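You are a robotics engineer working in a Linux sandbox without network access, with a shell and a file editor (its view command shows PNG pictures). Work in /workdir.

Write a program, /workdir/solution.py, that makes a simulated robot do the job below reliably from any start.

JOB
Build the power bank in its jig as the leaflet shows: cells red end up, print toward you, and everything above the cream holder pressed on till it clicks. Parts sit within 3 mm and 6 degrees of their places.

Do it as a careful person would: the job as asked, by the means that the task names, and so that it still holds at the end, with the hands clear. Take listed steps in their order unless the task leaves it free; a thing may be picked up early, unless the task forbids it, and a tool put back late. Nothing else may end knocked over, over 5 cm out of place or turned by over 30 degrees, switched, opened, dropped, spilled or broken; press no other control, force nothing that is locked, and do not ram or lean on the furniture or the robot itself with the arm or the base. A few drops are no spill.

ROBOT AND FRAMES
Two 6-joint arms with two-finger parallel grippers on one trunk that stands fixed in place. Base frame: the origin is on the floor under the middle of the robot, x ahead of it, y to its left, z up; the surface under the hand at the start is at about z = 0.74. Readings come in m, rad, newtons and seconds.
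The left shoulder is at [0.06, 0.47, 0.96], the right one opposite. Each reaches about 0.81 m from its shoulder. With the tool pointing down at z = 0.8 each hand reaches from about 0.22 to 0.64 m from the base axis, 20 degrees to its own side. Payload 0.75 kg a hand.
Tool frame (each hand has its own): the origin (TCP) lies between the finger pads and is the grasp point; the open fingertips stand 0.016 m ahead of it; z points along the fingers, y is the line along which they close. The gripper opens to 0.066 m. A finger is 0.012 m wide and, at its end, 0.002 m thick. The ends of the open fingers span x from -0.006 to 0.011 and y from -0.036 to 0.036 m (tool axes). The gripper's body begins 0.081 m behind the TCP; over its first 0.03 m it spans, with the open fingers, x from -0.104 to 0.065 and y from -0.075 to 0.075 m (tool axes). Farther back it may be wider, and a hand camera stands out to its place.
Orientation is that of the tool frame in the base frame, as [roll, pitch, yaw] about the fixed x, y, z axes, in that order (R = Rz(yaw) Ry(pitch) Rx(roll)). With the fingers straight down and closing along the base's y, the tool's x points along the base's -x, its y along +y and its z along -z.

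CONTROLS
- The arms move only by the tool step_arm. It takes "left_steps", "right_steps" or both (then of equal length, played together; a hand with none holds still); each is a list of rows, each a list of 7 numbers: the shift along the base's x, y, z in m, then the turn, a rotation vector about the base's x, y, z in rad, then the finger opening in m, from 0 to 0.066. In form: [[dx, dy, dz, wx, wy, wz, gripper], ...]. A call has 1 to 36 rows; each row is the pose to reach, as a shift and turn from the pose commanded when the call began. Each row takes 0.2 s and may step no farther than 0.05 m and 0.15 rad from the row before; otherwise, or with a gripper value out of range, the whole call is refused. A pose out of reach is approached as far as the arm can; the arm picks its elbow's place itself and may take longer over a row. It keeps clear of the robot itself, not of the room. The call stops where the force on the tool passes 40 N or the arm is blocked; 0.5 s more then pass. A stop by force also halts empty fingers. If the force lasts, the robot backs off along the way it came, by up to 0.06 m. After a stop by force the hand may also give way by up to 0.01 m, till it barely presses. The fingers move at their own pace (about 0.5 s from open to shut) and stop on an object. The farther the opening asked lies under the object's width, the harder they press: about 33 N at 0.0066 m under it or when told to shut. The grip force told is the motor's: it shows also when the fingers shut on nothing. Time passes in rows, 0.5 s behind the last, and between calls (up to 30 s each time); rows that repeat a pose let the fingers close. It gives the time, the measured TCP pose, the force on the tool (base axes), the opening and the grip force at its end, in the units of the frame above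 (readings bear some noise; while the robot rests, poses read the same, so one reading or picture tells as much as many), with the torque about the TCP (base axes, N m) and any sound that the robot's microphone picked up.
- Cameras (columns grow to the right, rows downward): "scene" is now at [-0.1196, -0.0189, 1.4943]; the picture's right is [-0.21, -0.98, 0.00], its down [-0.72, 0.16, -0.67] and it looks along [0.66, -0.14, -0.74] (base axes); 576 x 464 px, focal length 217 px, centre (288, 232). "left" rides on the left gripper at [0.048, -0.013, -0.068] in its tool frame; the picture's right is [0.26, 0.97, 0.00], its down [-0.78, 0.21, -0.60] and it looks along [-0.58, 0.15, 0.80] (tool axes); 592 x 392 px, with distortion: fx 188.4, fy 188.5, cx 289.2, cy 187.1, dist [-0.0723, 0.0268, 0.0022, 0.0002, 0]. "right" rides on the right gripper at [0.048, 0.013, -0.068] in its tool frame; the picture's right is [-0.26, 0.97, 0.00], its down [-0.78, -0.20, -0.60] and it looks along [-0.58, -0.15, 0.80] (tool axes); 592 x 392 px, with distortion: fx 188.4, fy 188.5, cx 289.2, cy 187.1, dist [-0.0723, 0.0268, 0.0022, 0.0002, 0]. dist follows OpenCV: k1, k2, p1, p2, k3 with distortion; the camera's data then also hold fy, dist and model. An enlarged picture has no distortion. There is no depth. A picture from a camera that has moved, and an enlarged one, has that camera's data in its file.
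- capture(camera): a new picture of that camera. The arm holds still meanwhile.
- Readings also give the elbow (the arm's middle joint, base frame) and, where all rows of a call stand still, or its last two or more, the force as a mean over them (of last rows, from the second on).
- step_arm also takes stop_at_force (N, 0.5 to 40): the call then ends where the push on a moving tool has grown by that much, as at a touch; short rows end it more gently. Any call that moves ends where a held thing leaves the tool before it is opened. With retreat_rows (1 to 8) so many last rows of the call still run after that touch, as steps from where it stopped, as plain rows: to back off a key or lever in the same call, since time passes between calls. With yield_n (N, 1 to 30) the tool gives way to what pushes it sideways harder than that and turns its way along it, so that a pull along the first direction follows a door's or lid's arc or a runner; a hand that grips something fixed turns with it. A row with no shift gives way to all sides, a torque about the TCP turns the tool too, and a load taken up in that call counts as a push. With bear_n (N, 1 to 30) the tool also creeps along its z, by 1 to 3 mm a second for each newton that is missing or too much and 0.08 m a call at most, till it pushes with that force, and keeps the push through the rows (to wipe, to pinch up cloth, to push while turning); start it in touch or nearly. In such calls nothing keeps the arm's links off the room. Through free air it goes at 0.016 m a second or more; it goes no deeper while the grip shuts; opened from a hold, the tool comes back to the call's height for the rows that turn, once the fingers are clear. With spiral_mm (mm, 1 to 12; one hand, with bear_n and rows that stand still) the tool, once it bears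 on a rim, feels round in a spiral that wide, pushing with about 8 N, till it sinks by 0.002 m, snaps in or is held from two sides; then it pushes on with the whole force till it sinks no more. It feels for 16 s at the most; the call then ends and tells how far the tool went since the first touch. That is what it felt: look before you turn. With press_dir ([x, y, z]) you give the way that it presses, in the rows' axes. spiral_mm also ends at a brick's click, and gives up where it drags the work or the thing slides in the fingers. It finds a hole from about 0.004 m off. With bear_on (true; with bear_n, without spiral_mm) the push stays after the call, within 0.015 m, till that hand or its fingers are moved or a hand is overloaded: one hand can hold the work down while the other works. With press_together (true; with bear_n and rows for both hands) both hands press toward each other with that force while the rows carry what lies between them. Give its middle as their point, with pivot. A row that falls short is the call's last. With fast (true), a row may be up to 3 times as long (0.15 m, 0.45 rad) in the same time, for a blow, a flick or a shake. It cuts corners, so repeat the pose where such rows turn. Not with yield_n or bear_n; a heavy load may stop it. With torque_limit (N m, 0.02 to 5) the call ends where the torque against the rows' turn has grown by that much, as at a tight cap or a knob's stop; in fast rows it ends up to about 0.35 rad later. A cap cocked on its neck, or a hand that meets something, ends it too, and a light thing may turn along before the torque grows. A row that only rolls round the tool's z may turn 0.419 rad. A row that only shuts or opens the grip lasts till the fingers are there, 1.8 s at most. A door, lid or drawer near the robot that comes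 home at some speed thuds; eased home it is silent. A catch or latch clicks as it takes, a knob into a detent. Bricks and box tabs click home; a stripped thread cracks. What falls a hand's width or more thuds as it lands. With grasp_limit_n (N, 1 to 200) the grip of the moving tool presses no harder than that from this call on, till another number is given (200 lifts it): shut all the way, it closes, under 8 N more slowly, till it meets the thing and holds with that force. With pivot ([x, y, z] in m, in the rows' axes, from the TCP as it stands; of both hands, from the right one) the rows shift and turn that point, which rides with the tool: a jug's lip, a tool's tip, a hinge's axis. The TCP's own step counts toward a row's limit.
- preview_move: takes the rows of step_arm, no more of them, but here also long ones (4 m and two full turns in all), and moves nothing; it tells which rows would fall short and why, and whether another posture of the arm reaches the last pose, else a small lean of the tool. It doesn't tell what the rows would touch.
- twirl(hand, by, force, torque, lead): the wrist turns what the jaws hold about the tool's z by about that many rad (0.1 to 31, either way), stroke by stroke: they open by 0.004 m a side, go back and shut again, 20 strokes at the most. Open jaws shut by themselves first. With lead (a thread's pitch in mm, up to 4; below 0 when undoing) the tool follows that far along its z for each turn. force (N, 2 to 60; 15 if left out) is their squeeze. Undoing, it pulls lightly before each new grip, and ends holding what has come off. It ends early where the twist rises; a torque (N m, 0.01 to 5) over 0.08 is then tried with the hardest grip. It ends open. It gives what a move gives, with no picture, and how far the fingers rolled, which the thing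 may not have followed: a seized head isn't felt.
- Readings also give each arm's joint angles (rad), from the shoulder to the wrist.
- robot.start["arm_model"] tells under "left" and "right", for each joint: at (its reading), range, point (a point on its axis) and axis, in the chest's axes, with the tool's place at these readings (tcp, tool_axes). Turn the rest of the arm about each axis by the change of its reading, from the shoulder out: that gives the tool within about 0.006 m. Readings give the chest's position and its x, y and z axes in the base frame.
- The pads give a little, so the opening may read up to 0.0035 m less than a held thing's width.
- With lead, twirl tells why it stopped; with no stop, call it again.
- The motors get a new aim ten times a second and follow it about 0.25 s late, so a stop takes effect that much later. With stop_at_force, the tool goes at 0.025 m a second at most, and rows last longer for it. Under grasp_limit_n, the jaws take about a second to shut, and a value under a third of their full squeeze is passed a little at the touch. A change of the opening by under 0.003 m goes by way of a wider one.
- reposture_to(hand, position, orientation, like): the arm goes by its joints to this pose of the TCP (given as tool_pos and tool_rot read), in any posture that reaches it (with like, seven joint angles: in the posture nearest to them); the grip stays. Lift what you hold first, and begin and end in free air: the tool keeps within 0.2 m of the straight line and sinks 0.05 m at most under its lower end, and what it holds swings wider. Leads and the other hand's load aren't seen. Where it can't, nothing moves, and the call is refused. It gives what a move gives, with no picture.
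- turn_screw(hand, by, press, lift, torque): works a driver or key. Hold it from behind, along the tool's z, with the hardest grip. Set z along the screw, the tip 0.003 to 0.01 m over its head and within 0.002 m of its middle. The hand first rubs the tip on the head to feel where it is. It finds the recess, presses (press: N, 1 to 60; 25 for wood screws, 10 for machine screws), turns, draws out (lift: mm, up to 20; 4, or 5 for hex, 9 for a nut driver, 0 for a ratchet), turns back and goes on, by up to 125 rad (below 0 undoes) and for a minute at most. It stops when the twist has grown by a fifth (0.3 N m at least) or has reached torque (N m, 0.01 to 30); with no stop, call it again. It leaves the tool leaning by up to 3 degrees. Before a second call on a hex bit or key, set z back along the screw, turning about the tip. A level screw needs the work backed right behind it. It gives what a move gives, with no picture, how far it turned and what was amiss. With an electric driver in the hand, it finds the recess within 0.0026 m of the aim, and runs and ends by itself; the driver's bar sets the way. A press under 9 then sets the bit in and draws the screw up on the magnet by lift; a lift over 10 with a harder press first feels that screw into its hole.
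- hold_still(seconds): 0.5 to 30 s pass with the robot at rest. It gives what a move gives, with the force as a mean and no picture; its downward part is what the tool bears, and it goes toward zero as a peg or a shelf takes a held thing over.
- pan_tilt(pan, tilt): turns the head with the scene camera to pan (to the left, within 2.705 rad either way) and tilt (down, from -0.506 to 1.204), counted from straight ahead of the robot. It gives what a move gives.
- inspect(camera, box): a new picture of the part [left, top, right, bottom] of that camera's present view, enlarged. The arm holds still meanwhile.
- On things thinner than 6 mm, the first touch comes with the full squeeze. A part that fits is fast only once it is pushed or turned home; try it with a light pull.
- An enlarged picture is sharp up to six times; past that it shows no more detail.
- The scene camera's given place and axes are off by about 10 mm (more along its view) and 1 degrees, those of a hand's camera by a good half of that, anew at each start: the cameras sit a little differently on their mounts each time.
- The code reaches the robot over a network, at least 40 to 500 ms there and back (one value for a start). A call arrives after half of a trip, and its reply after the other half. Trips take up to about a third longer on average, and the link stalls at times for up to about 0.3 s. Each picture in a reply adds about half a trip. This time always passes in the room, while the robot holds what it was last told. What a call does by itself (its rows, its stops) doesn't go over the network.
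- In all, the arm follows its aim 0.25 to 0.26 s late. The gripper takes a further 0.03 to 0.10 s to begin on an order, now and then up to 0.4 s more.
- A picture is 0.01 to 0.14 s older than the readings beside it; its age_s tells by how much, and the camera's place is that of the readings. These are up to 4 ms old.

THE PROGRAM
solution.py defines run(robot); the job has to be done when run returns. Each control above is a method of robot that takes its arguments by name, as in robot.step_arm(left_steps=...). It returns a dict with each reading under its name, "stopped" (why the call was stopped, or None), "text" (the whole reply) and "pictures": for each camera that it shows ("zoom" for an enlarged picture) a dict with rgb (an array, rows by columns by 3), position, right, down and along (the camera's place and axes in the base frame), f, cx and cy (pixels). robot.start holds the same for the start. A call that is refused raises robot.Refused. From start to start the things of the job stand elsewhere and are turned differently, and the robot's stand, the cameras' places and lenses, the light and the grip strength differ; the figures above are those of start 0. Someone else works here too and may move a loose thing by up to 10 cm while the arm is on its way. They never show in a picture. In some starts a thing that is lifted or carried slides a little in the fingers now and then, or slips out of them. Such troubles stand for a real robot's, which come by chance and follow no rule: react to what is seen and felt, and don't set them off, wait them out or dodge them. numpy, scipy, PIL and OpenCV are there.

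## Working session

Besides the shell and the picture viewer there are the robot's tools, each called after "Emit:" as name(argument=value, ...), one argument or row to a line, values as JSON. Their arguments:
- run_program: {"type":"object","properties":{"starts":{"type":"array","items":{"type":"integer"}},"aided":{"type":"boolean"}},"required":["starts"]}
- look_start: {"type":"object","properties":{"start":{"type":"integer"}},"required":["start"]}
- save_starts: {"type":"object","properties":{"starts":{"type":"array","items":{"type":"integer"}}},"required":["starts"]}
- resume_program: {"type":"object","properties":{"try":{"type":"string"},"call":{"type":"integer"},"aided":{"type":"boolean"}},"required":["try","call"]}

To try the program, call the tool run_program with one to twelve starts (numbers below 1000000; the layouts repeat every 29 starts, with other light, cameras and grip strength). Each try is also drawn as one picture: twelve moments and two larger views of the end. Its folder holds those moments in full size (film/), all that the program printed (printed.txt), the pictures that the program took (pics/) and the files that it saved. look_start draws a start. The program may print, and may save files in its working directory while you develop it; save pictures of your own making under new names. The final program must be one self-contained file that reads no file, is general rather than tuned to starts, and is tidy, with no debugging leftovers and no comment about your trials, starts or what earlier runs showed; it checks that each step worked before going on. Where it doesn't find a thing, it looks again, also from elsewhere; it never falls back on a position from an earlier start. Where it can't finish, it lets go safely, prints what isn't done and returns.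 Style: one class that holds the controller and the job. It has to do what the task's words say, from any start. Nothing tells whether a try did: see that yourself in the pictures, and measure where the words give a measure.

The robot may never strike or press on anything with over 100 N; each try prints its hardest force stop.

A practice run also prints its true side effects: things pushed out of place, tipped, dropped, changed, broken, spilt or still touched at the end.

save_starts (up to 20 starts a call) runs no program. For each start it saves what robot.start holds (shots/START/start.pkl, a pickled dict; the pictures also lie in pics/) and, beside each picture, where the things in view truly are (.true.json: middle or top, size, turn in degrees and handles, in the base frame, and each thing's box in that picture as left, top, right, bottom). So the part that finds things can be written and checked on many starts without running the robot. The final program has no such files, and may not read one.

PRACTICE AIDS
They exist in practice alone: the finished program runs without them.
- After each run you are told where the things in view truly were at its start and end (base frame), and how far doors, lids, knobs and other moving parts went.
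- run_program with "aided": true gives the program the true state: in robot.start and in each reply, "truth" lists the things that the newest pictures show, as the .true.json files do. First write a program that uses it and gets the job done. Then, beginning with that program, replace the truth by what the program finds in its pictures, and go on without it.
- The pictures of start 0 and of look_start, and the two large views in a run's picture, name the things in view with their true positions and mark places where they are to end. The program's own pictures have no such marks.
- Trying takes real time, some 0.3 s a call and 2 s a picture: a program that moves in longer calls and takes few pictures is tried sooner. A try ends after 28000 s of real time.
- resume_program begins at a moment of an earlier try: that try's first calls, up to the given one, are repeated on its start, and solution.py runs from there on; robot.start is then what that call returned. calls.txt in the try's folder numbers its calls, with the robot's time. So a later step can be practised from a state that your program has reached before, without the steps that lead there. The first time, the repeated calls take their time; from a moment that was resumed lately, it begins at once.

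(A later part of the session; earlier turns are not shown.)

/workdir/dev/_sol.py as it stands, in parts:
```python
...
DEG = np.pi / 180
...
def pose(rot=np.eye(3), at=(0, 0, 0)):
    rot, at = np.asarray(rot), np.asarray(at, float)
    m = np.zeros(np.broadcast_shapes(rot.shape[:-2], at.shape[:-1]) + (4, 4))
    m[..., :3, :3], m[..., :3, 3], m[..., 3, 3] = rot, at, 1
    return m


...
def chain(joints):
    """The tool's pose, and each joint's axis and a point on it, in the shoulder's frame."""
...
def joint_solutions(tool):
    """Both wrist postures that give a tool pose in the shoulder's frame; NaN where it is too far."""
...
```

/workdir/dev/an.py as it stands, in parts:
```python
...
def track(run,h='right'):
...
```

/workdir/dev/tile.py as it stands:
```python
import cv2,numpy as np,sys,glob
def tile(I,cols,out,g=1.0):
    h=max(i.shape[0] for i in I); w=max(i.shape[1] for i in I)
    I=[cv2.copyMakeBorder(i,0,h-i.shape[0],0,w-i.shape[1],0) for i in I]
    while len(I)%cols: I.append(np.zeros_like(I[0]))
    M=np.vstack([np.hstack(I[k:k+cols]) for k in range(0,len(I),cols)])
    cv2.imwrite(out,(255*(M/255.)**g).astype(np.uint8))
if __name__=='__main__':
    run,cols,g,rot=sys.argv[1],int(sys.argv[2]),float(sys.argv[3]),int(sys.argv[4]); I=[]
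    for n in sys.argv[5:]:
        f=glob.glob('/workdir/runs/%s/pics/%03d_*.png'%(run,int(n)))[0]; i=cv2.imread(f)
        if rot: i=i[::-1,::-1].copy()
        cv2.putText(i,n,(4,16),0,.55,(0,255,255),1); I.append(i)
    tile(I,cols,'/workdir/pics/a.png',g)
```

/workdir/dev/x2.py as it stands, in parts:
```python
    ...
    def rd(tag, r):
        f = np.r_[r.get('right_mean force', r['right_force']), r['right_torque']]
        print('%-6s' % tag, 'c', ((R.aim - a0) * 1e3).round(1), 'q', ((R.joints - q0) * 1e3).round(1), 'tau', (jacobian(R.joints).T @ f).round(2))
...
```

```bash
cd /workdir; cat src/build.py; cat dev/an.py; cat dev/an2.py; cat dev/x2.py; cat dev/sol.py; cat runs/011_start0/printed.txt | head -120
```

```text
import sys,glob
def source(extra=()):
    return '\n\n'.join(open(f).read().rstrip('\n')+'\n' for f in sorted(glob.glob('/workdir/src/[a-z]_*.py'))+list(extra))
if __name__=='__main__':
    open('/workdir/solution.py','w').write(source(sys.argv[1:]))
from sol import *
import pickle
np.set_printoptions(linewidth=220,suppress=True,precision=1)
def track(run,h='right'):
    L,V=pickle.load(open('/workdir/runs/%s/log.pkl'%run,'rb')); s=1 if h=='right' else -1; sg=np.array([s,1,1,s,1,s]); sh=np.array([.06,-.47*s,.96]); cmd=None; out=[]
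    for e in L:
        if h+'_tool_pos' not in e: continue
        T=pose(Rotation.from_euler('xyz',e[h+'_tool_rot']).as_matrix(),e[h+'_tool_pos']-sh); cnt=np.array(e[h+'_joint angles'])[READ]*sg; q=joints_for(T,cnt,.08e-3,.002)
        rows=None
        if e['call']=='reposture_to' and e['kw']['hand']==h: cmd=pose(Rotation.from_euler('xyz',e['kw']['orientation']).as_matrix(),e['kw']['position']-sh)
        if h+'_steps' in e['kw'] and cmd is not None:
            rows=nudged(cmd,np.array(e['kw'][h+'_steps'])[:,:6]); cmd=rows[-1]
        if e.get('stopped'): cmd=T
        if cmd is None: continue
        def ik(M): S=joint_solutions(M); return S[np.abs(S-q).sum(1).argmin()]
        f=np.r_[e.get(h+'_mean force',e[h+'_force']),e[h+'_torque']]
        out.append(Record(n=e['n'],call=e['call'],t=e['time_s'],q=q,cnt=cnt,c=ik(cmd),rows=None if rows is None else np.array([ik(r) for r in rows]),tau=jacobian(q).T@f,e=e,T=T))
    return out
if __name__=='__main__':
    O=[o for o in track('010_start0') if o.n>46]; q0=O[2].q
    for o in O[1:26]+O[50:66]:
        if o is O[50]: q0=o.q
        print(o.n,'%.1f'%o.t,0 if o.rows is None else len(o.rows),'c',(o.c-q0)*1e3,'q',(o.q-q0)*1e3,'c-q',(o.c-o.q)*1e3,'tau',o.tau.round(1))
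from an import *
O=[o for o in track('010_start0') if o.n>46]
for o in O[50:76]:
    if o.rows is None: continue
    r=np.array(o.e['kw']['right_steps'])[-1,:6]; ax=chain(o.q)[1]; C=chain(o.c)[0]
    print(o.n,'row',r*1e3,'wrist err',((o.q-o.c)[3:]@ax[3:])*1e3,'cmd pos',((C[:3,3]*1e3)%10),'cmd rpy',(Rotation.from_matrix(C[:3,:3]).as_euler('xyz')*1e3).round(0), 'q-cnt',(o.q-o.cnt)*1e3)
print(O[55].q.round(3)*1000)
def exp(job):
    job.stand(); R, L = job.arms
    job.swing(L, PARKED); job.swing(R, np.array([.808, .3, 1.7, -.045, .958, .796])); job.call('hold_still', seconds=1)
    I = np.eye(6); a0 = R.aim.copy(); q0 = R.joints.copy()
    def rd(tag, r):
        f = np.r_[r.get('right_mean force', r['right_force']), r['right_torque']]
        print('%-6s' % tag, 'c', ((R.aim - a0) * 1e3).round(1), 'q', ((R.joints - q0) * 1e3).round(1), 'tau', (jacobian(R.joints).T @ f).round(2))
    print((a0 - q0) * 1e3)
    for j, d in ((4, .002), (5, .004), (3, .003), (0, .002), (2, .004)):
        for s in [1] * 6 + [-1] * 9 + [1] * 3: rd('j%d' % j, job.play(R, [R.aim + s * d * I[j]]))
    for s in (1, -1, 1, -1): rd('sh1', job.play(R, [R.aim + s * .014 * I[1]]))
    for s in (1, -1, 1, -1): rd('sh5', job.play(R, [R.aim + s * .014 * I[1] * k / 5 for k in range(1, 6)]))
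    for s in range(3): rd('hold', job.play(R, [R.aim] * 3))
    for s in [1] * 10: rd('j1', job.play(R, [R.aim + s * .004 * I[1]]))
def run(robot): develop(robot, exp)
import sys; sys.path.insert(0,'/workdir/src')
import build
open('/workdir/dev/_sol.py','w').write(build.source())
from _sol import *
import _sol
[ -3.273 -27.36   -4.648  -1.33   -0.056  -3.058]
j4     c [0. 0. 0. 0. 2. 0.] q [ 0.  -0.2  0.3  0.   0.2  0. ] tau [ 0.57  0.38 -2.13  0.2  -1.5   0.07]
j4     c [0. 0. 0. 0. 4. 0.] q [-0.2 -0.7  3.  -0.2 -2.4 -0.2] tau [ 0.15 -0.08 -2.54  0.06 -1.62  0.07]
j4     c [0. 0. 0. 0. 6. 0.] q [-0.5 -0.8  3.2 -4.4  6.8 -1.8] tau [ 0.32  0.94 -0.38  0.22 -0.68  0.08]
j4     c [0. 0. 0. 0. 8. 0.] q [-0.6 -1.1  3.3 -4.5  7.  -1.8] tau [ 0.07  0.42 -1.21  0.01 -0.96 -0.02]
j4     c [ 0.  0.  0.  0. 10.  0.] q [-0.6 -1.1  3.3 -4.5  7.  -1.8] tau [-0.05  0.53 -0.88  0.02 -0.8   0.02]
j4     c [ 0.  0.  0.  0. 12.  0.] q [-1.3 -1.8  3.9  2.2 13.9 -6.8] tau [ 0.12  1.16  0.34  0.1  -0.26  0.09]
j4     c [ 0.  0.  0.  0. 10.  0.] q [-1.4 -1.9  3.6  2.2 14.7 -6.8] tau [0.52 0.71 0.63 0.22 0.09 0.02]
j4     c [0. 0. 0. 0. 8. 0.] q [-1.5 -2.2  3.5  2.1 14.8 -6.8] tau [ 0.21  0.26 -0.26  0.08 -0.32  0.04]
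j4     c [0. 0. 0. 0. 6. 0.] q [-1.4 -2.   2.7 -1.8  5.4 -6.9] tau [-0.12  0.24 -1.93 -0.03 -1.32  0.02]
j4     c [0. 0. 0. 0. 4. 0.] q [-1.5 -2.7  3.5 -1.9  4.9 -6.9] tau [ 0.26  0.73 -0.44  0.12 -0.58 -0.  ]
j4     c [0. 0. 0. 0. 2. 0.] q [-2.  -2.8  3.3 -1.4  4.8 -7. ] tau [ 0.09  0.33 -1.13  0.1  -0.93  0.04]
j4     c [0. 0. 0. 0. 0. 0.] q [-2.  -3.   3.3 -1.4  4.9 -7. ] tau [ 0.29  0.33 -0.52  0.13 -0.47 -0.  ]
j4     c [ 0.  0.  0.  0. -2.  0.] q [-2.1 -2.9  3.3  0.8  0.8 -8.7] tau [ 0.44  0.64 -0.68  0.14 -0.64  0.04]
j4     c [ 0.  0.  0.  0. -4.  0.] q [-2.6 -2.9  3.1  2.4 -0.3 -8.9] tau [-0.22  0.33  0.15 -0.04  0.04  0.06]
j4     c [ 0.  0.  0.  0. -6.  0.] q [-2.8 -3.2  3.1  2.3 -0.5 -8.9] tau [ 0.39  0.52  0.11  0.18 -0.11  0.06]
j4     c [ 0.  0.  0.  0. -4.  0.] q [-2.6 -2.9  2.3  2.4  0.2 -8.9] tau [0.   0.47 0.28 0.01 0.03 0.05]
j4     c [ 0.  0.  0.  0. -2.  0.] q [-2.7 -3.1  2.2  2.2  0.  -8.9] tau [ 0.31  0.31 -0.95  0.12 -0.7   0.06]
j4     c [0. 0. 0. 0. 0. 0.] q [-2.7 -3.2  2.1  2.2  0.1 -8.9] tau [-0.12  0.47 -0.8  -0.06 -0.65  0.01]
j5     c [0. 0. 0. 0. 0. 4.] q [-2.1 -3.4  2.2 -1.3  0.2 -4.9] tau [ 0.13  0.83 -0.18  0.01 -0.46 -0.06]
j5     c [0. 0. 0. 0. 0. 8.] q [-2.1 -3.6  2.1 -1.3  0.3 -4.9] tau [ 0.23  0.54 -0.64  0.   -0.64 -0.11]
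j5     c [ 0.  0.  0.  0.  0. 12.] q [-2.1 -3.8  2.1 -1.3  0.3 -4.9] tau [-0.17  0.46 -0.24 -0.06 -0.36 -0.05]
j5     c [ 0.  0.  0.  0.  0. 16.] q [-2.4 -3.9  2.  -4.4  0.3 10.1] tau [-0.09  0.54 -0.27 -0.07 -0.4  -0.06]
j5     c [ 0.  0.  0.  0.  0. 20.] q [-2.2 -4.1  2.4 -1.4  1.6 10.1] tau [-0.19  1.04  0.1  -0.21 -0.38 -0.11]
j5     c [ 0.  0.  0.  0.  0. 24.] q [-2.2 -4.3  2.4 -1.4  1.7 10.1] tau [ 0.17  0.68 -0.02 -0.04 -0.31 -0.08]
j5     c [ 0.  0.  0.  0.  0. 20.] q [-2.9 -4.1  1.8 -1.5  7.2 10.1] tau [ 0.21  0.98  1.28 -0.03  0.45 -0.12]
j5     c [ 0.  0.  0.  0.  0. 16.] q [-2.9 -4.5  1.7 -1.5  7.3 10.1] tau [ 0.37  0.98  1.12 -0.02  0.3  -0.12]
j5     c [ 0.  0.  0.  0.  0. 12.] q [-2.9 -4.7  1.7 -1.5  7.4 10.1] tau [0.13 1.19 0.91 0.15 0.09 0.04]
j5     c [0. 0. 0. 0. 0. 8.] q [-2.8 -5.1  1.9 -1.5  7.  10.1] tau [ 0.01  0.66  0.22  0.06 -0.16  0.05]
j5     c [0. 0. 0. 0. 0. 4.] q [-2.9 -5.2  1.7 -1.7  6.9  5.1] tau [ 0.46  0.7   0.13  0.2  -0.25  0.08]
j5     c [0. 0. 0. 0. 0. 0.] q [-2.3 -5.1  1.6 -1.3  6.8  0.3] tau [ 0.16  0.27 -0.24  0.13 -0.21  0.09]
j5     c [ 0.  0.  0.  0.  0. -4.] q [-2.4 -5.   1.5 -1.4  6.7  0.1] tau [ 0.21  0.75  0.17  0.2  -0.1   0.11]
j5     c [ 0.  0.  0.  0.  0. -8.] q [-2.3 -5.1  1.3 -1.2  6.6 -4.7] tau [-0.16  0.78  0.28  0.03 -0.03  0.09]
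j5     c [  0.   0.   0.   0.   0. -12.] q [-2.4 -5.3  1.2 -1.4  6.5 -8.9] tau [-0.    0.61 -0.    0.1  -0.16  0.12]
j5     c [ 0.  0.  0.  0.  0. -8.] q [ -2.5  -5.5   1.2  -1.2   6.6 -10.7] tau [ 0.07  0.88  0.32  0.08 -0.06  0.08]
j5     c [ 0.  0.  0.  0.  0. -4.] q [ -2.5  -5.5   1.1  -1.2   4.5 -10.7] tau [ 0.43  0.38 -0.15  0.22 -0.18  0.05]
j5     c [0. 0. 0. 0. 0. 0.] q [-3.1 -5.8  1.2 -3.7 -0.2 -4.1] tau [-0.19 -0.28 -1.76 -0.16 -1.01 -0.1 ]
j3     c [0. 0. 0. 3. 0. 0.] q [-2.9 -5.9  1.6  2.3  0.  -4. ] tau [ 0.4  -0.11 -1.32  0.13 -0.83  0.03]
j3     c [0. 0. 0. 6. 0. 0.] q [-2.9 -5.9  1.6  2.3  0.  -4. ] tau [ 0.04 -0.35 -1.25  0.06 -0.66  0.1 ]
j3     c [0. 0. 0. 9. 0. 0.] q [-3.4 -5.9  1.7  9.   1.  -4.1] tau [ 0.39  0.55 -0.84  0.12 -0.81  0.02]
j3     c [ 0.  0.  0. 12.  0.  0.] q [-3.4 -5.9  1.7  9.   1.  -4.1] tau [-0.22 -0.11 -1.5  -0.11 -0.99  0.01]
j3     c [ 0.  0.  0. 15.  0.  0.] q [-2.9 -6.3  1.8 14.4  1.4 -3.9] tau [ 0.13  0.49 -0.81  0.09 -0.79  0.08]
j3     c [ 0.  0.  0. 18.  0.  0.] q [-3.  -6.4  1.9 14.4  1.5 -3.9] tau [ 0.01  0.43 -0.48 -0.02 -0.53  0.01]
j3     c [ 0.  0.  0. 15.  0.  0.] q [-3.  -6.7  2.3 14.4  1.1 -3.9] tau [-0.11  0.47 -0.39 -0.04 -0.5   0.04]
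j3     c [ 0.  0.  0. 12.  0.  0.] q [-3.  -6.9  2.3 14.4  1.2 -3.9] tau [ 0.12  0.2  -0.55  0.05 -0.47  0.03]
j3     c [0. 0. 0. 9. 0. 0.] q [-3.4 -6.8  1.9 16.2  2.9 -4.9] tau [ 0.4   0.76  0.17  0.14 -0.24  0.03]
j3     c [0. 0. 0. 6. 0. 0.] q [-3.1 -7.5  2.6  2.2  3.6 -2. ] tau [-0.02 -0.17 -1.11 -0.08 -0.64 -0.05]
j3     c [0. 0. 0. 3. 0. 0.] q [-2.8 -7.6  2.3  2.3  3.4 -2. ] tau [ 0.04 -0.01 -0.69 -0.05 -0.41 -0.02]
j3     c [0. 0. 0. 0. 0. 0.] q [-2.6 -7.6  2.3  2.4  3.4 -2. ] tau [ 0.12  0.6  -0.66  0.04 -0.62  0.05]
j3     c [ 0.  0.  0. -3.  0.  0.] q [-2.8 -7.8  2.3  3.2  3.5 -2.1] tau [ 0.25  0.78 -0.11  0.08 -0.31  0.02]
j3     c [ 0.  0.  0. -6.  0.  0.] q [-3.2 -8.   2.6 -4.8  5.8 -5. ] tau [-0.32  0.06 -0.27 -0.11 -0.15 -0.03]
j3     c [ 0.  0.  0. -9.  0.  0.] q [-3.1 -7.8  2.5 -6.9  1.7 -4.1] tau [-0.21  0.22 -0.71 -0.09 -0.59  0.02]
j3     c [ 0.  0.  0. -6.  0.  0.] q [-3.1 -7.8  2.5 -6.9  1.7 -4.1] tau [ 0.04  0.58 -0.53  0.   -0.6  -0.01]
j3     c [ 0.  0.  0. -3.  0.  0.] q [-3.3 -7.7  1.9 -6.9  3.1 -5. ] tau [ 0.33  0.29  0.27  0.09 -0.   -0.04]
j3     c [0. 0. 0. 0. 0. 0.] q [-3.1 -8.   2.  -1.7  5.3 -4.8] tau [-0.1   0.2  -0.09 -0.04 -0.19  0.04]
j0     c [2. 0. 0. 0. 0. 0.] q [-3.  -8.1  1.8 -1.6  5.3 -4.8] tau [ 0.   -0.24 -0.43 -0.04 -0.21  0.02]
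j0     c [4. 0. 0. 0. 0. 0.] q [-3.  -8.1  1.8 -1.6  5.3 -4.8] tau [-0.11 -0.06 -0.39 -0.08 -0.2  -0.03]
j0     c [6. 0. 0. 0. 0. 0.] q [-2.  -8.4  1.9 -1.3  5.5 -4.9] tau [-0.12  0.45  0.92 -0.08  0.46 -0.07]
j0     c [8. 0. 0. 0. 0. 0.] q [-2.  -8.4  1.9 -1.3  5.5 -4.9] tau [-0.38  0.41 -0.12 -0.19 -0.18 -0.05]
j0     c [10.  0.  0.  0.  0.  0.] q [ 2.3 -8.2  1.8 -3.7  1.3 -3.8] tau [-0.74 -0.03 -1.61 -0.19 -0.98  0.06]
j0     c [12.  0.  0.  0.  0.  0.] q [ 4.6 -7.8  1.5 -3.5  1.  -4. ] tau [-0.6  -0.02 -1.55 -0.27 -0.98 -0.06]
j0     c [10.  0.  0.  0.  0.  0.] q [ 4.6 -8.4  2.2 -3.5  0.9 -4. ] tau [ 0.39  0.   -1.06  0.15 -0.68  0.01]
j0     c [8. 0. 0. 0. 0. 0.] q [ 4.6 -8.4  2.2 -3.5  0.9 -4. ] tau [-0.04 -0.31 -1.49 -0.03 -0.84  0.02]
j0     c [6. 0. 0. 0. 0. 0.] q [ 4.8 -8.5  2.3 -3.5  1.  -4. ] tau [-0.02 -0.02 -1.57  0.03 -0.95  0.08]
j0     c [4. 0. 0. 0. 0. 0.] q [ 4.8 -9.2  3.5  0.7 -0.2 -3.8] tau [ 0.43  0.32 -0.84  0.1  -0.68 -0.01]
j0     c [2. 0. 0. 0. 0. 0.] q [ 2.4 -9.2  3.4  1.9 -2.4 -4.1] tau [ 0.56  0.12 -1.31  0.13 -0.86 -0.01]
j0     c [0. 0. 0. 0. 0. 0.] q [  0.1 -10.2   3.9   1.9  -1.5  -4.1] tau [ 0.7   0.17 -0.69  0.26 -0.6   0.06]
j0     c [-2.  0.  0.  0.  0.  0.] q [ -1.8 -10.2   4.2   3.   -1.3  -5. ] tau [ 0.62  0.44 -0.77  0.25 -0.76  0.04]
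j0     c [-4.  0.  0.  0.  0.  0.] q [-2.6 -9.9  3.8  3.3  0.1 -5.1] tau [0.33 0.26 0.35 0.14 0.07 0.06]
j0     c [-6.  0.  0.  0.  0.  0.] q [-2.6 -9.7  3.9 -3.5  3.  -4.9] tau [-0.16  0.3  -0.04 -0.07 -0.19 -0.06]
j0     c [-4.  0.  0.  0.  0.  0.] q [-2.9 -9.8  4.1 -3.6  3.4 -4. ] tau [-0.12  0.61  0.79 -0.08  0.26 -0.09]
j0     c [-2.  0.  0.  0.  0.  0.] q [ -3.1 -10.    4.1  -3.8   3.5  -0.1] tau [-0.27  0.42  0.87 -0.13  0.39 -0.07]
j0     c [0. 0. 0. 0. 0. 0.] q [ -2.6 -10.    3.8  -4.7   1.2  -0.1] tau [-0.18  0.21 -0.99 -0.06 -0.68 -0.02]
j2     c [0. 0. 4. 0. 0. 0.] q [ -2.6 -10.1   4.   -4.7   3.4  -0.1] tau [-0.18  0.33  0.51 -0.06  0.16  0.02]
j2     c [0. 0. 8. 0. 0. 0.] q [-2.7 -9.5  5.  -4.6  0.5 -0.1] tau [ 0.38 -0.88 -1.95  0.06 -0.92 -0.01]
j2     c [ 0.  0. 12.  0.  0.  0.] q [-2.7 -9.1 10.5 -4.7 -2.3  0.1] tau [-0.42 -0.7  -1.47 -0.26 -0.7  -0.04]
j2     c [ 0.  0. 16.  0.  0.  0.] q [ -2.9 -10.   17.6  -4.7  -3.8   0. ] tau [ 0.37 -0.75 -1.23  0.07 -0.6   0.  ]
j2     c [ 0.  0. 20.  0.  0.  0.] q [-2.5 -9.9 18.2 -3.7  1.5 -0.1] tau [ 0.42 -0.13 -0.85  0.05 -0.58 -0.05]
j2     c [ 0.  0. 24.  0.  0.  0.] q [-2.7 -9.8 22.8 -3.6  0.1 -0. ] tau [ 0.24 -0.38 -1.7   0.02 -0.97 -0.02]
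j2     c [ 0.  0. 20.  0.  0.  0.] q [-2.7 -9.8 23.7 -3.7  3.8 -0. ] tau [ 0.11  0.45  0.7   0.03  0.24 -0.01]
j2     c [ 0.  0. 16.  0.  0.  0.] q [-2.9 -9.8 23.3 -3.7  3.4 -0. ] tau [-0.28  0.19  0.48 -0.04  0.31  0.03]
j2     c [ 0.  0. 12.  0.  0.  0.] q [ -3.  -10.6  23.3  -1.8   0.7   0. ] tau [0.23 0.74 0.84 0.1  0.35 0.05]
j2     c [0. 0. 8. 0. 0. 0.] q [ -2.9 -10.3  20.   -1.7   1.4   0. ] tau [0.09 0.86 1.42 0.06 0.58 0.04]
j2     c [0. 0. 4. 0. 0. 0.] q [ -2.8 -10.3  14.3  -1.8   5.7  -0.1] tau [0.05 0.83 2.09 0.1  1.06 0.08]
j2     c [0. 0. 0. 0. 0. 0.] q [ -3.  -10.3   9.3   0.2   5.4  -0.1] tau [0.27 0.91 1.89 0.17 0.96 0.05]
j2     c [ 0.  0. -4.  0.  0.  0.] q [ -3.4 -10.1   5.2   1.9   6.5  -0.1] tau [-0.25  1.08  2.16 -0.07  0.99  0.02]
j2     c [ 0.  0. -8.  0.  0.  0.] q [-3.2 -9.9  1.5 -3.8 -0.  -0. ] tau [-0.23  0.94  0.97 -0.08  0.35 -0.06]
j2     c [  0.   0. -12.   0.   0.   0.] q [ -3.  -10.3  -1.2  -3.7   0.   -0. ] tau [-0.03  0.78  1.93  0.04  0.97 -0.02]
j2     c [ 0.  0. -8.  0.  0.  0.] q [ -2.8 -10.6  -1.4  -3.7   0.   -0. ] tau [-0.14  0.03  0.08 -0.06  0.06 -0.04]
j2     c [ 0.  0. -4.  0.  0.  0.] q [ -2.9 -10.6  -1.2   0.3   0.   -0. ] tau [ 0.16  0.11 -0.26  0.11 -0.26  0.06]
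j2     c [0. 0. 0. 0. 0. 0.] q [ -3.1 -10.7  -0.8   0.2   1.4  -0.1] tau [-0.1  -0.49 -1.3   0.02 -0.63  0.06]
sh1    c [ 0. 14.  0.  0.  0.  0.] q [ -2.6 -10.9   2.1  -3.5  -3.6  -0. ] tau [-0.07 -1.3  -1.13  0.   -0.22 -0.02]
sh1    c [0. 0. 0. 0. 0. 0.] q [ -2.5 -10.4   2.3  -3.4   3.3   0.1] tau [ 0.16  0.13 -0.39 -0.01 -0.32 -0.01]
sh1    c [ 0. 14.  0.  0.  0.  0.] q [-3.2 -7.7  3.  -4.7  0.9 -0. ] tau [-0.43 -0.16  0.5  -0.16  0.37 -0.04]
sh1    c [0. 0. 0. 0. 0. 0.] q [-2.9 -7.2  2.8  0.4  3.6  0.1] tau [ 0.13  0.63  0.38  0.13 -0.05  0.09]
sh5    c [ 0. 14.  0.  0.  0.  0.] q [-2.7 -6.8  2.4 -1.7  1.2 -0. ] tau [-0.11 -0.33  0.51 -0.04  0.43 -0.04]
sh5    c [0. 0. 0. 0. 0. 0.] q [-3.3 -7.   2.6 -1.9  5.5 -0. ] tau [0.   0.63 0.81 0.04 0.25 0.01]
sh5    c [ 0. 14.  0.  0.  0.  0.] q [-2.5 -7.1  2.9 -3.4 -3.4  0.1] tau [ 0.03 -0.83 -0.62 -0.07 -0.   -0.02]
sh5    c [0. 0. 0. 0. 0. 0.] q [-2.7 -7.1  3.  -3.4  1.6  0.1] tau [-0.45  0.17 -0.62 -0.13 -0.42  0.01]
hold   c [0. 0. 0. 0. 0. 0.] q [-2.7 -7.1  3.  -3.4  1.6  0.1] tau [ 0.01  0.2  -0.99  0.02 -0.66 -0.03]
hold   c [0. 0. 0. 0. 0. 0.] q [-2.7 -7.7  3.6 -3.4  1.   0.1] tau [-0.09  0.11 -1.04 -0.05 -0.68 -0.04]
hold   c [0. 0. 0. 0. 0. 0.] q [-2.6 -7.8  3.7 -3.4  1.1  0.1] tau [-0.01  0.25 -0.89  0.04 -0.64  0.01]
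j1     c [0. 4. 0. 0. 0. 0.] q [-2.6 -7.8  3.7 -3.5 -1.8  0.1] tau [ 0.07  0.05 -0.76  0.   -0.59 -0.01]
j1     c [0. 8. 0. 0. 0. 0.] q [-2.6 -8.   4.  -3.5 -1.6  0.1] tau [-0.25 -0.2  -0.53 -0.11 -0.2   0.01]
j1     c [ 0. 12.  0.  0.  0.  0.] q [-2.8 -7.3  3.7 -4.7  2.9  0. ] tau [ 0.3  -0.71  0.03  0.12  0.29 -0.01]
j1     c [ 0. 16.  0.  0.  0.  0.] q [-2.5 -4.7  4.  -3.6 -2.2 -0. ] tau [-0.14 -0.42  0.16 -0.02  0.23  0.05]
j1     c [ 0. 20.  0.  0.  0.  0.] q [-2.9 -0.6  3.9 -1.6  0.2  0. ] tau [-0.04 -0.49  0.21  0.04  0.36  0.04]
j1     c [ 0. 24.  0.  0.  0.  0.] q [-2.9  3.8  3.8 -3.4 -2.1 -1.7] tau [-0.35  0.08  0.86 -0.08  0.53 -0.02]
j1     c [ 0. 28.  0.  0.  0.  0.] q [-2.9 10.5  3.9  0.5  8.1 -1.8] tau [-0.25 -0.04  1.89 -0.01  1.23  0.07]
j1     c [ 0. 32.  0.  0.  0.  0.] q [-3.1 13.2  3.4  0.4  4.9 -1.8] tau [-0.01 -0.3   1.02  0.06  0.86  0.05]
j1     c [ 0. 36.  0.  0.  0.  0.] q [-3.1 16.8  3.6  0.1  1.3 -2. ] tau [ 0.22  0.28  1.3   0.13  0.72 -0.01]
j1     c [ 0. 40.  0.  0.  0.  0.] q [-3.3 19.8  2.3 -1.8  1.7 -1.9] tau [ 0.03 -0.66 -0.21  0.04  0.15 -0.02]
calls 114 pics 0 real 110 s cpu 1
```

```bash
cd /workdir/dev; export OMP_NUM_THREADS=1; cat > an3.py <<'E'
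from an import *
O=[o for o in track('011_start0')][2:]
q=np.array([o.q for o in O]); c=np.array([o.c for o in O])
def playfit(c,q):
    best=[]
    for j in range(6):
        b=(9,)
        for h in np.arange(0,.014,.0005):
            y=[];s=c[0,j]
            for v in c[:,j]:
                s=np.clip(s,v-h,v+h); y.append(s)
            r=(q[:,j]-np.array(y)).std()
            if r<b[0]: b=(r,h)
        best.append(b)
    return np.array(best).T*1e3
print(playfit(c,q))
def quant(kind,step):
    out=[]
    for o in O:
        C=chain(o.c)[0]; R=Rotation.from_matrix(C[:3,:3]); rd=lambda v:np.round(v/step)*step
        if kind=='rpy': R=Rotation.from_euler('xyz',rd(R.as_euler('xyz')))
        if kind=='rv': R=Rotation.from_rotvec(rd(R.as_rotvec()))
        if kind=='quat': R=Rotation.from_quat(rd(R.as_quat()))
        if kind=='mat': R=Rotation.from_matrix(rd(C[:3,:3]))
        S=joint_solutions(pose(R.as_matrix(),C[:3,3])); out.append(S[np.abs(S-o.q).sum(1).argmin()])
    return np.array(out)
for k in('rpy','rv','quat','mat'):
    for s in(.005,.01,DEG,DEG/2):
        print(k,round(s,4),playfit(quant(k,s),q)[0].round(2))
print(O[5].e['text'])
E
python3 an3.py
```

```text
[[ 0.8  2.8  2.   2.2  2.9  3.2]
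 [ 5.5 13.5  2.5  2.   0.5 13. ]]
rpy 0.005 [0.8 2.9 2.1 2.2 2.7 2.8]
rpy 0.01 [0.9 2.9 2.1 2.6 3.2 4.1]
rpy 0.0175 [0.9 2.9 1.6 4.1 3.1 4.3]
rpy 0.0087 [0.8 2.9 1.9 2.8 3.2 2.8]
rv 0.005 [0.8 2.9 2.  2.4 3.  3. ]
rv 0.01 [0.8 2.9 1.5 2.9 3.1 3. ]
rv 0.0175 [1.  2.8 1.7 3.4 2.9 3.6]
rv 0.0087 [0.8 2.8 1.6 3.  3.  2.9]
quat 0.005 [1.  2.9 2.1 2.8 3.  3.3]
quat 0.01 [0.9 2.8 2.1 5.2 3.7 5.7]
quat 0.0175 [1.5 4.1 2.7 4.6 4.2 4.2]
quat 0.0087 [0.8 2.8 1.5 3.4 3.4 3.5]
mat 0.005 [0.8 2.9 2.1 2.3 2.9 3.2]
mat 0.01 [0.8 2.9 1.9 2.7 3.  3.4]
mat 0.0175 [0.8 2.8 1.6 3.  3.2 3.4]
mat 0.0087 [0.8 2.8 1.9 2.5 3.  3.2]
time_s: 9.1
left_tool_pos: [0.317, 0.4306, 1.1415]
left_tool_rot: [-3.138, 0.241, 2.992]
left_force: [2.2, -2.1, 2.3]
left_torque: [0.05, 0.09, 0.11]
left_gripper_width: 0.066
left_grip_force: 0.1
left_joint angles: [0.15, -0.45, 0.0, 1.754, 0.003, 1.599, -0.002]
left_elbow: [-0.0153, 0.4788, 1.2561]
right_tool_pos: [0.3769, -0.1495, 0.9058]
right_tool_rot: [3.053, 0.147, -3.109]
right_force: [0.7, 1.4, -2.9]
right_torque: [0.02, -0.07, -0.1]
right_gripper_width: 0.0659
right_grip_force: 0.1
right_joint angles: [0.808, 0.298, 0.0, 1.707, -0.045, 0.969, 0.789]
right_elbow: [0.1602, -0.3658, 1.2292]
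right joints allow a turn about the tool's z of: [2.269, -3.84]
chest position: [0.0001, 0.0001, 0.96]
chest axes: [[1.0, 0.0, 0.0], [0.0, 1.0, 0.0], [0.0, 0.0, 1.0]]
head pan, tilt: [-0.213, 0.831]
```

```bash
cd /workdir/dev; export OMP_NUM_THREADS=1; cat > an3.py <<'E'
from an import *
np.set_printoptions(precision=2)
O=[o for o in track('011_start0')][2:]
q=np.array([o.q for o in O]); c=np.array([o.c for o in O])
H=np.arange(0,.014,.0005)
def playfit(c,q):
    s=np.repeat(c[0][None],len(H),0); y=[]
    for v in c:
        s=np.clip(s,v-H[:,None],v+H[:,None]); y.append(s)
    r=(q[:,None]-np.array(y)).std(0)
    return np.array([r.min(0),H[r.argmin(0)]])*1e3
C=chain(c)[0]
def ik(C):
    S=joint_solutions(C); return np.array([s[np.abs(s-a).sum(1).argmin()] for s,a in zip(S,q)])
print(playfit(c,q))
rng=np.random.default_rng(0)
for s in(.0005,.001,.002,.0025,.003,.004,.005):
    b=[]
    for k in range(60):
        o=rng.uniform(0,s,3)*(k>0); D=C.copy(); D[:,:3,3]=np.round((D[:,:3,3]+o)/s)*s-o; r=playfit(ik(D),q); b.append((r[0,3:].sum(),r[0],r[1],o*1e3))
    print(s,b[0][1],min(b,key=lambda x:x[0]))
# raw
for o in O[:22]: print(o.n,np.array(o.e['kw']['right_steps'])[-1,:6]*1e3,o.cnt*1e3,o.e['right_tool_pos'],o.e.get('right_mean force'),o.e['right_torque'])
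E
python3 an3.py
```

```text
[[ 0.79  2.81  2.03  2.17  2.88  3.16]
 [ 5.5  13.5   2.5   2.    0.5  13.  ]]
0.0005 [0.79 2.83 2.17 2.17 2.95 3.17] (np.float64(8.09715135043511), array([0.81, 2.79, 1.76, 2.18, 2.86, 3.06]), array([ 5. , 13.5,  3. ,  2. ,  0. , 12.5]), array([0.17, 0.08, 0.23]))
0.001 [0.86 2.97 1.71 2.16 3.05 3.16] (np.float64(7.892347418292134), array([0.91, 2.82, 2.12, 2.18, 2.71, 3.  ]), array([ 5. , 13.5,  2. ,  2. ,  0.5, 12.5]), array([0.91, 0.48, 0.86]))
0.002 [0.74 2.82 1.97 2.19 2.96 3.16] (np.float64(7.737750066336892), array([1.21, 2.91, 1.5 , 2.19, 2.78, 2.77]), array([ 6. , 13.5,  4. ,  2. ,  2.5,  4. ]), array([0.95, 0.52, 0.31]))
0.0025 [0.96 2.93 2.33 2.19 3.16 3.16] (np.float64(7.674474797441574), array([1.46, 2.79, 1.58, 2.2 , 2.98, 2.49]), array([ 2.5, 11. ,  6.5,  2. ,  0.5,  5. ]), array([1.64, 1.72, 1.47]))
0.003 [1.12 2.92 1.52 2.17 3.05 3.16] (np.float64(7.756168728793939), array([1.  , 2.93, 2.02, 2.17, 2.87, 2.71]), array([ 5. , 13.5,  6.5,  2.5,  5. ,  4.5]), array([2.3 , 0.98, 2.57]))
0.004 [1.17 3.04 2.13 2.19 3.14 2.77] (np.float64(7.575260572691057), array([1.7 , 3.16, 2.06, 2.23, 2.88, 2.47]), array([ 4. , 13.5,  9.5,  2. ,  4.5,  8. ]), array([0.65, 1.18, 2.72]))
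0.005 [1.59 2.9  1.91 2.27 2.95 3.16] (np.float64(7.69096562032964), array([1.91, 2.91, 2.2 , 2.24, 2.89, 2.57]), array([ 4.5, 13.5, 12. ,  2. ,  4.5, 10. ]), array([1.58, 2.65, 3.26]))
4 [-0.26 -0.29 -0.08 -1.47  1.36 -0.09] [ 810.  300. 1703.  -47.  955.  796.] [0.3793, -0.1466, 0.9067] None [-0.09, 0.05, -0.08]
5 [-0.26 -0.29 -0.08 -1.47  1.36 -0.09] [ 810.  300. 1707.  -47.  953.  796.] [0.3792, -0.1469, 0.9062] None [-0.06, 0.05, -0.08]
6 [-0.26 -0.29 -0.08 -1.47  1.36 -0.09] [ 808.  300. 1707.  -52.  962.  794.] [0.3785, -0.1488, 0.9059] None [0.12, -0.02, -0.06]
7 [-0.26 -0.29 -0.08 -1.47  1.36 -0.09] [ 808.  300. 1707.  -52.  962.  794.] [0.3785, -0.1489, 0.906] None [0.0, 0.03, 0.02]
8 [-0.26 -0.29 -0.08 -1.47  1.36 -0.09] [ 808.  300. 1707.  -52.  962.  794.] [0.3785, -0.1489, 0.906] None [0.04, 0.03, -0.01]
9 [-0.26 -0.29 -0.08 -1.47  1.36 -0.09] [ 808.  298. 1707.  -45.  969.  789.] [0.3769, -0.1495, 0.9058] None [0.02, -0.07, -0.1]
10 [ 0.26  0.29  0.08  1.47 -1.36  0.09] [ 808.  298. 1707.  -45.  970.  789.] [0.3769, -0.1496, 0.9059] None [0.06, -0.06, -0.02]
11 [ 0.26  0.29  0.08  1.47 -1.36  0.09] [ 808.  298. 1707.  -45.  970.  789.] [0.377, -0.1496, 0.9061] None [0.03, -0.07, -0.04]
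12 [ 0.26  0.29  0.08  1.47 -1.36  0.09] [ 808.  298. 1705.  -49.  960.  789.] [0.3788, -0.1485, 0.9066] None [-0.03, 0.1, -0.01]
13 [ 0.26  0.29  0.08  1.47 -1.36  0.09] [ 808.  298. 1707.  -49.  960.  789.] [0.3788, -0.1486, 0.9067] None [0.03, 0.03, 0.01]
14 [ 0.26  0.29  0.08  1.47 -1.36  0.09] [ 806.  298. 1707.  -49.  960.  789.] [0.3789, -0.1486, 0.9068] None [0.09, 0.01, -0.03]
15 [ 0.26  0.29  0.08  1.47 -1.36  0.09] [ 806.  298. 1707.  -49.  960.  789.] [0.3789, -0.1486, 0.9069] None [0.02, 0.05, 0.01]
16 [ 0.26  0.29  0.09  1.47 -1.36  0.09] [ 806.  298. 1707.  -47.  956.  787.] [0.3792, -0.1478, 0.907] None [-0.1, 0.01, -0.06]
17 [ 0.26  0.29  0.09  1.47 -1.36  0.09] [ 806.  298. 1707.  -45.  955.  787.] [0.3794, -0.1476, 0.9071] None [-0.06, 0.05, -0.06]
18 [ 0.26  0.29  0.09  1.47 -1.36  0.09] [ 806.  297. 1707.  -45.  955.  787.] [0.3795, -0.1476, 0.9072] None [-0.02, 0.01, -0.06]
19 [-0.26 -0.29 -0.09 -1.47  1.36 -0.09] [ 806.  297. 1705.  -45.  955.  787.] [0.3795, -0.1475, 0.9073] None [-0.05, -0.02, -0.06]
20 [-0.26 -0.29 -0.09 -1.47  1.36 -0.09] [ 806.  297. 1705.  -45.  955.  787.] [0.3796, -0.1475, 0.9074] None [-0.07, 0.03, -0.07]
21 [-0.26 -0.29 -0.09 -1.47  1.36 -0.09] [ 806.  297. 1705.  -45.  955.  787.] [0.3796, -0.1475, 0.9075] None [-0.08, 0.05, -0.02]
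22 [ 0.    0.    0.    0.71  0.51 -3.9 ] [ 806.  297. 1705.  -49.  955.  791.] [0.3798, -0.1477, 0.9076] None [0.04, -0.01, 0.07]
23 [ 0.    0.    0.    0.71  0.51 -3.9 ] [ 806.  297. 1705.  -49.  955.  791.] [0.3798, -0.1477, 0.9077] None [0.01, 0.01, 0.11]
24 [ 0.    0.    0.    0.71  0.51 -3.9 ] [ 806.  297. 1705.  -49.  955.  791.] [0.3798, -0.1477, 0.9078] None [0.06, 0.02, 0.06]
25 [ 0.    0.    0.    0.71  0.51 -3.9 ] [ 806.  297. 1705.  -52.  955.  806.] [0.3803, -0.1481, 0.9079] None [0.04, 0.0, 0.07]
```

```bash
cd /workdir/dev; export OMP_NUM_THREADS=1; ls ../runs/008_start0 | head -20; cat ../runs/008_start0/calls.txt | head -100 | cut -c1-200; grep -n "def loadrun" -A25 util.py
```

```text
calls.txt
film
film.png
log.pkl
pics
printed.txt
solution.py
1 1.6 s reposture_to
2 3.6 s reposture_to
3 4.9 s step_arm
4 5.0 s inspect
5 6.6 s step_arm
6 6.6 s inspect
7 8.2 s step_arm
8 8.3 s inspect
9 9.9 s step_arm
10 9.9 s inspect
11 11.7 s step_arm
12 13.2 s reposture_to
13 14.3 s hold_still
14 14.4 s capture
15 15.7 s reposture_to
16 16.8 s hold_still
17 16.9 s capture
18 18.2 s reposture_to
19 19.2 s hold_still
20 19.3 s capture
21 20.6 s reposture_to
22 21.7 s hold_still
23 21.7 s capture
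24 24.0 s reposture_to
25 25.0 s hold_still
26 25.1 s capture
27 26.4 s reposture_to
28 27.4 s hold_still
29 27.5 s capture
30 28.9 s reposture_to
31 29.9 s hold_still
32 30.0 s capture
33 31.3 s reposture_to
34 32.3 s hold_still
35 32.4 s capture
36 33.5 s reposture_to
37 34.5 s hold_still
38 34.6 s capture
39 36.0 s reposture_to
40 37.0 s hold_still
41 37.1 s capture
42 38.2 s reposture_to
43 39.3 s hold_still
44 39.3 s capture
45 40.6 s reposture_to
46 41.6 s hold_still
47 41.9 s capture
48 43.1 s reposture_to
49 44.2 s hold_still
50 44.2 s capture
51 45.4 s reposture_to
52 46.5 s hold_still
53 46.5 s capture
54 47.8 s reposture_to
55 48.8 s hold_still
56 48.9 s capture
57 50.4 s reposture_to
58 51.5 s hold_still
59 51.5 s capture
60 52.8 s reposture_to
61 53.9 s hold_still
62 53.9 s capture
63 56.1 s reposture_to
64 57.2 s hold_still
65 57.2 s capture
66 59.6 s reposture_to
67 60.6 s hold_still
68 60.7 s capture
69 64.1 s reposture_to
70 65.2 s hold_still
71 65.2 s capture
72 67.5 s reposture_to
73 68.6 s hold_still
74 68.6 s capture
75 70.4 s reposture_to
76 71.4 s hold_still
77 71.5 s capture
78 74.5 s reposture_to
79 75.5 s hold_still
80 75.6 s inspect
81 76.4 s step_arm
82 77.2 s step_arm
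83 77.9 s step_arm
84 78.7 s step_arm
85 79.5 s step_arm
86 80.2 s step_arm
87 81.0 s step_arm
88 81.7 s step_arm
89 82.5 s step_arm
90 83.3 s step_arm
91 84.0 s step_arm
92 84.8 s step_arm
93 84.8 s inspect
94 85.7 s step_arm
95 86.4 s step_arm
96 87.2 s step_arm
97 87.9 s step_arm
98 88.7 s step_arm
99 89.5 s step_arm
100 90.2 s step_arm
7:def loadrun(run):
8-    """pictures of a Dev run, each with the latest readings"""
9-    L=pickle.load(open('/workdir/runs/%s/log.pkl'%run,'rb')); F=[f for f in sorted(glob.glob('/workdir/runs/%s/pics/*.png'%run)) if '/000_' not in f]
10-    out={}; last=L[0]; k=0
11-    for e in L[1:]:
12-        if 'right_tool_pos' in e: last=e
13-        if e['pics']:
14-            f=F[k]; k+=1; p=loadpic(f); p.cam=e['kw']['camera']; p.read=last; p.zoom=e['call']=='inspect'; out[int(os.path.basename(f)[:3])]=p
15-    return out
16-def draw(pic,items,k=1,g=0.75,crop=None):
17-    im=cv2.resize(pic.rgb[...,::-1],None,fx=k,fy=k,interpolation=cv2.INTER_CUBIC); im=(255*(im/255.)**g).astype(np.uint8); P=[]
18-    for n,(b,m) in enumerate(items):
19-        s=outline(b,m,pic); P.append(s.pixels)
20-        for (u,v) in (s.pixels+0.5)*k-0.5: cv2.circle(im,(int(round(u*16)),int(round(v*16))),14,[(255,0,255),(0,255,255),(0,255,0)][n%3],-1,cv2.LINE_AA,4)
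21-    if crop:
22-        P=np.vstack(P)*k; c=(P.min(0)+P.max(0))/2; W,H=crop; x=int(np.clip(c[0]-W/2,0,max(im.shape[1]-W,0))); y=int(np.clip(c[1]-H/2,0,max(im.shape[0]-H,0))); im=im[y:y+H,x:x+W].copy()
23-    cv2.putText(im,getattr(pic,'name','')[-28:],(4,14),0,.45,(0,255,255),1)
24-    return im
25-def W(x,y,z,yaw=-90): return pose(turn(Z*yaw*DEG),(x,y,z))
26-class Frozen:
27-    def __init__(s): s.l=[]; s.i=0
28-    def __call__(s,n):
29-        if s.i>=len(s.l): s.l.append(n)
30-        s.i+=1; return s.l[s.i-1]
31-def bundle(make,P,free,views,poses,widths=(3,2,1.2,1,1),sig=1.0,verbose=True):
32-    """views: list of (pic, posekey or None). Each view has its own object pose; dims in P[free] shared."""
```

```bash
cd /workdir/dev; export OMP_NUM_THREADS=1; python3 - <<'E'
import pickle,numpy as np
np.set_printoptions(linewidth=220,suppress=True,precision=1)
L=pickle.load(open('/workdir/runs/008_start0/log.pkl','rb'))
p0=None
for i,e in enumerate(L):
    if i>78 and e.get('call')=='step_arm':
        k=[k for k in e['kw'] if 'steps' in k][0]; h=k[:-6]
        p=np.array(e[h+'_tool_pos'])*1e3; q=np.array(e[h+'_joint angles'])[[0,1,3,4,5,6]]*1e3
        if p0 is None: p0=p;q0=q
        print(i,len(e['kw'][k]),np.array(e['kw'][k])[-1,:6]*1e3,'p',p-p0,'q',q-q0,np.array(e[h+'_force']))
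E
```

```text
81 1 [1. 0. 0. 0. 0. 0.] p [0. 0. 0.] q [0. 0. 0. 0. 0. 0.] [-6.5 -4.3  2. ]
82 1 [1. 0. 0. 0. 0. 0.] p [-0.2 -0.3 -1.7] q [0. 2. 0. 0. 2. 0.] [-7.5 -6.2  1.7]
83 1 [1. 0. 0. 0. 0. 0.] p [ 0.3  0.3 -3. ] q [  0.   7. -10.   2.   9.  -2.] [-10.4  -6.3   1.2]
84 1 [1. 0. 0. 0. 0. 0.] p [ 0.2  0.4 -2.9] q [  0.   9. -10.   4.   9.  -3.] [-10.5  -6.9   0.2]
85 1 [1. 0. 0. 0. 0. 0.] p [ 0.7  1.1 -2.7] q [  0.  10. -15.   5.  13.  -5.] [-11.   -6.9   1.7]
86 1 [1. 0. 0. 0. 0. 0.] p [ 1.9  2.  -3. ] q [  0.  17. -27.   7.  16.  -9.] [-10.3  -7.8   0.8]
87 1 [-1.  0.  0.  0.  0.  0.] p [ 2.2  2.2 -2.7] q [  0.  17. -27.   7.  14.  -7.] [-0.1  0.   0.8]
88 1 [-1.  0.  0.  0.  0.  0.] p [ 2.2  2.2 -2.8] q [  0.  17. -27.   7.  14.  -9.] [-1.7 -0.4  1. ]
89 1 [-1.  0.  0.  0.  0.  0.] p [ 2.3  2.3 -2.8] q [  0.  17. -27.   7.  13.  -7.] [3.1 1.3 1.8]
90 1 [-1.  0.  0.  0.  0.  0.] p [ 1.   1.3 -6.3] q [  0.  17. -17.   7.   7.  -7.] [6.3 3.9 0.1]
91 1 [-1.  0.  0.  0.  0.  0.] p [ 0.1  0.6 -8.5] q [  0.  17. -12.   5.   6.  -7.] [ 7.2  5.1 -0.9]
92 1 [-1.  0.  0.  0.  0.  0.] p [ -1.3  -0.7 -12.7] q [ 0. 17.  0.  0. -1. -7.] [ 9.   5.6 -1.6]
94 1 [0. 1. 0. 0. 0. 0.] p [ -1.5  -0.6 -12.7] q [ 2. 17.  0. -2. -1. -2.] [ 0.1  0.1 -1.1]
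95 1 [0. 1. 0. 0. 0. 0.] p [ -2.5   0.  -12.6] q [ 4. 17.  0. -5.  2.  0.] [-4.7 -4.9 -1.9]
96 1 [0. 1. 0. 0. 0. 0.] p [ -2.    0.3 -11.5] q [ 4. 17. -3. -5.  4.  2.] [-4.9 -5.  -1.2]
97 1 [0. 1. 0. 0. 0. 0.] p [-1.3  1.9 -8.7] q [  6.  17. -12.  -9.   9.   5.] [-6.6 -5.6  0.1]
98 1 [0. 1. 0. 0. 0. 0.] p [-1.9  3.2 -7.8] q [  7.  17. -14. -10.  11.   9.] [-7.2 -6.1 -0.3]
99 1 [0. 1. 0. 0. 0. 0.] p [-1.9  3.8 -7. ] q [  9.  17. -17. -12.  11.  11.] [-7.  -7.2  0.3]
100 1 [ 0. -1.  0.  0.  0.  0.] p [-1.9  3.9 -6.9] q [  9.  17. -17. -12.  11.  11.] [-5.1 -3.2  0.5]
101 1 [ 0. -1.  0.  0.  0.  0.] p [-1.9  4.1 -6.8] q [  9.  17. -17. -12.  11.  11.] [0.2 0.2 1.1]
102 1 [ 0. -1.  0.  0.  0.  0.] p [-2.   4.3 -6.8] q [  9.  17. -17. -10.  11.  11.] [4.6 3.7 0.4]
103 1 [ 0. -1.  0.  0.  0.  0.] p [-2.5  4.1 -8.1] q [  9.  17. -14.  -9.   7.  11.] [ 5.8  5.9 -1. ]
104 1 [ 0. -1.  0.  0.  0.  0.] p [-3.1  3.9 -9.5] q [ 9. 17. -8. -7.  4.  9.] [ 7.9  6.5 -0.9]
105 1 [ 0. -1.  0.  0.  0.  0.] p [ -4.1   3.6 -11.7] q [ 9. 17. -1. -3.  0.  4.] [ 7.6  7.9 -1. ]
107 1 [0. 0. 1. 0. 0. 0.] p [ -4.1   3.5 -11.7] q [ 9. 17. -1. -3.  0.  4.] [ 3.9  5.8 -1.4]
108 1 [0. 0. 1. 0. 0. 0.] p [ -4.1   3.5 -11.7] q [ 9. 17. -1. -3.  0.  4.] [ 9.9  7.8 -2.1]
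109 1 [0. 0. 1. 0. 0. 0.] p [ -4.3   3.3 -11.8] q [ 9. 16.  0. -3.  0.  4.] [ 8.9  7.  -3.2]
110 1 [0. 0. 1. 0. 0. 0.] p [ -4.8   3.1 -12.1] q [ 9. 16.  0. -2.  6.  4.] [ 4.4  3.1 -2.9]
111 1 [0. 0. 1. 0. 0. 0.] p [ -4.9   2.9 -12.1] q [ 9. 16.  0. -2.  7.  4.] [ 3.9  3.1 -3.1]
112 1 [0. 0. 1. 0. 0. 0.] p [ -5.1   2.8 -12.1] q [ 9. 16.  0. -2.  7.  4.] [ 5.9  3.6 -3.5]
113 1 [ 0.  0. -1.  0.  0.  0.] p [ -5.    2.7 -11.9] q [ 9. 16.  0. -2.  7.  4.] [ 4.6  5.3 -3.5]
114 1 [ 0.  0. -1.  0.  0.  0.] p [ -4.9   2.8 -11.7] q [ 7. 16.  0. -2.  7.  4.] [ 7.9  5.9 -2.7]
115 1 [ 0.  0. -1.  0.  0.  0.] p [ -4.7   2.6 -11.6] q [ 7. 14.  0. -2.  6.  4.] [ 7.5  6.  -1.9]
116 1 [ 0.  0. -1.  0.  0.  0.] p [ -4.6   2.7 -11.4] q [ 7. 14.  0. -3.  6.  4.] [ 5.5  3.9 -1.2]
117 1 [ 0.  0. -1.  0.  0.  0.] p [ -4.2   2.9 -10.9] q [ 7. 14.  0. -3.  2.  4.] [ 9.4  7.8 -1.2]
118 1 [ 0.  0. -1.  0.  0.  0.] p [ -4.1   3.  -10.6] q [ 7. 14.  0. -3.  0.  4.] [ 6.2  5.4 -0.5]
124 1 [ 0.  0. 10.  0.  0.  0.] p [ -5.9   1.5 -11.4] q [ 7. 12. -1.  0. 21.  2.] [-0.7  1.  -4.7]
127 1 [  0.   0. -10.   0.   0.   0.] p [-3.3  3.1 -7.7] q [ 7. 12. -3. -2.  4.  2.] [ 6.   5.2 -0.1]
130 1 [ 0. 10.  0.  0.  0.  0.] p [-2.4  8.6 -2.4] q [ 16.  19. -31. -21.  21.  23.] [-9.8 -8.3  1.9]
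133 1 [  0. -10.   0.   0.   0.   0.] p [ -5.    4.6 -13.3] q [11. 19. -1. -5.  0.  7.] [ 8.6  7.9 -2.4]
136 1 [-10.   0.   0.   0.   0.   0.] p [-10.7  -1.3 -17. ] q [ 11.  -3.  55. -21. -24.  23.] [11.4  7.9 -2.7]
139 1 [10.  0.  0.  0.  0.  0.] p [-5.9  4.1 -2.3] q [11. -5. 14. -7. -3. 11.] [-10.7  -6.7   0.3]
144 4 [0. 0. 0. 0. 0. 0.] p [-259.8  321.7   19.7] q [   0. -667.  857.   56.  596. 3196.] [ 0.  -0.1  2.7]
146 4 [0. 0. 0. 0. 0. 0.] p [-260.1  321.8   19.3] q [   0. -667.  857.   56.  597. 3199.] [0.1 1.1 2. ]
148 4 [0. 0. 0. 0. 0. 0.] p [-260.5  321.5   19.2] q [   0. -665.  859.   59.  596. 3199.] [0.8 0.1 2.4]
150 4 [0. 0. 0. 0. 0. 0.] p [-260.7  322.3   17.9] q [   0. -663.  859.   56.  597. 3201.] [-0.6  1.1 -0.1]
152 3 [0. 0. 0. 0. 0. 0.] p [-260.5  321.2   17.7] q [   0. -663.  859.   59.  594. 3201.] [ 1.  -0.4  0.9]
```

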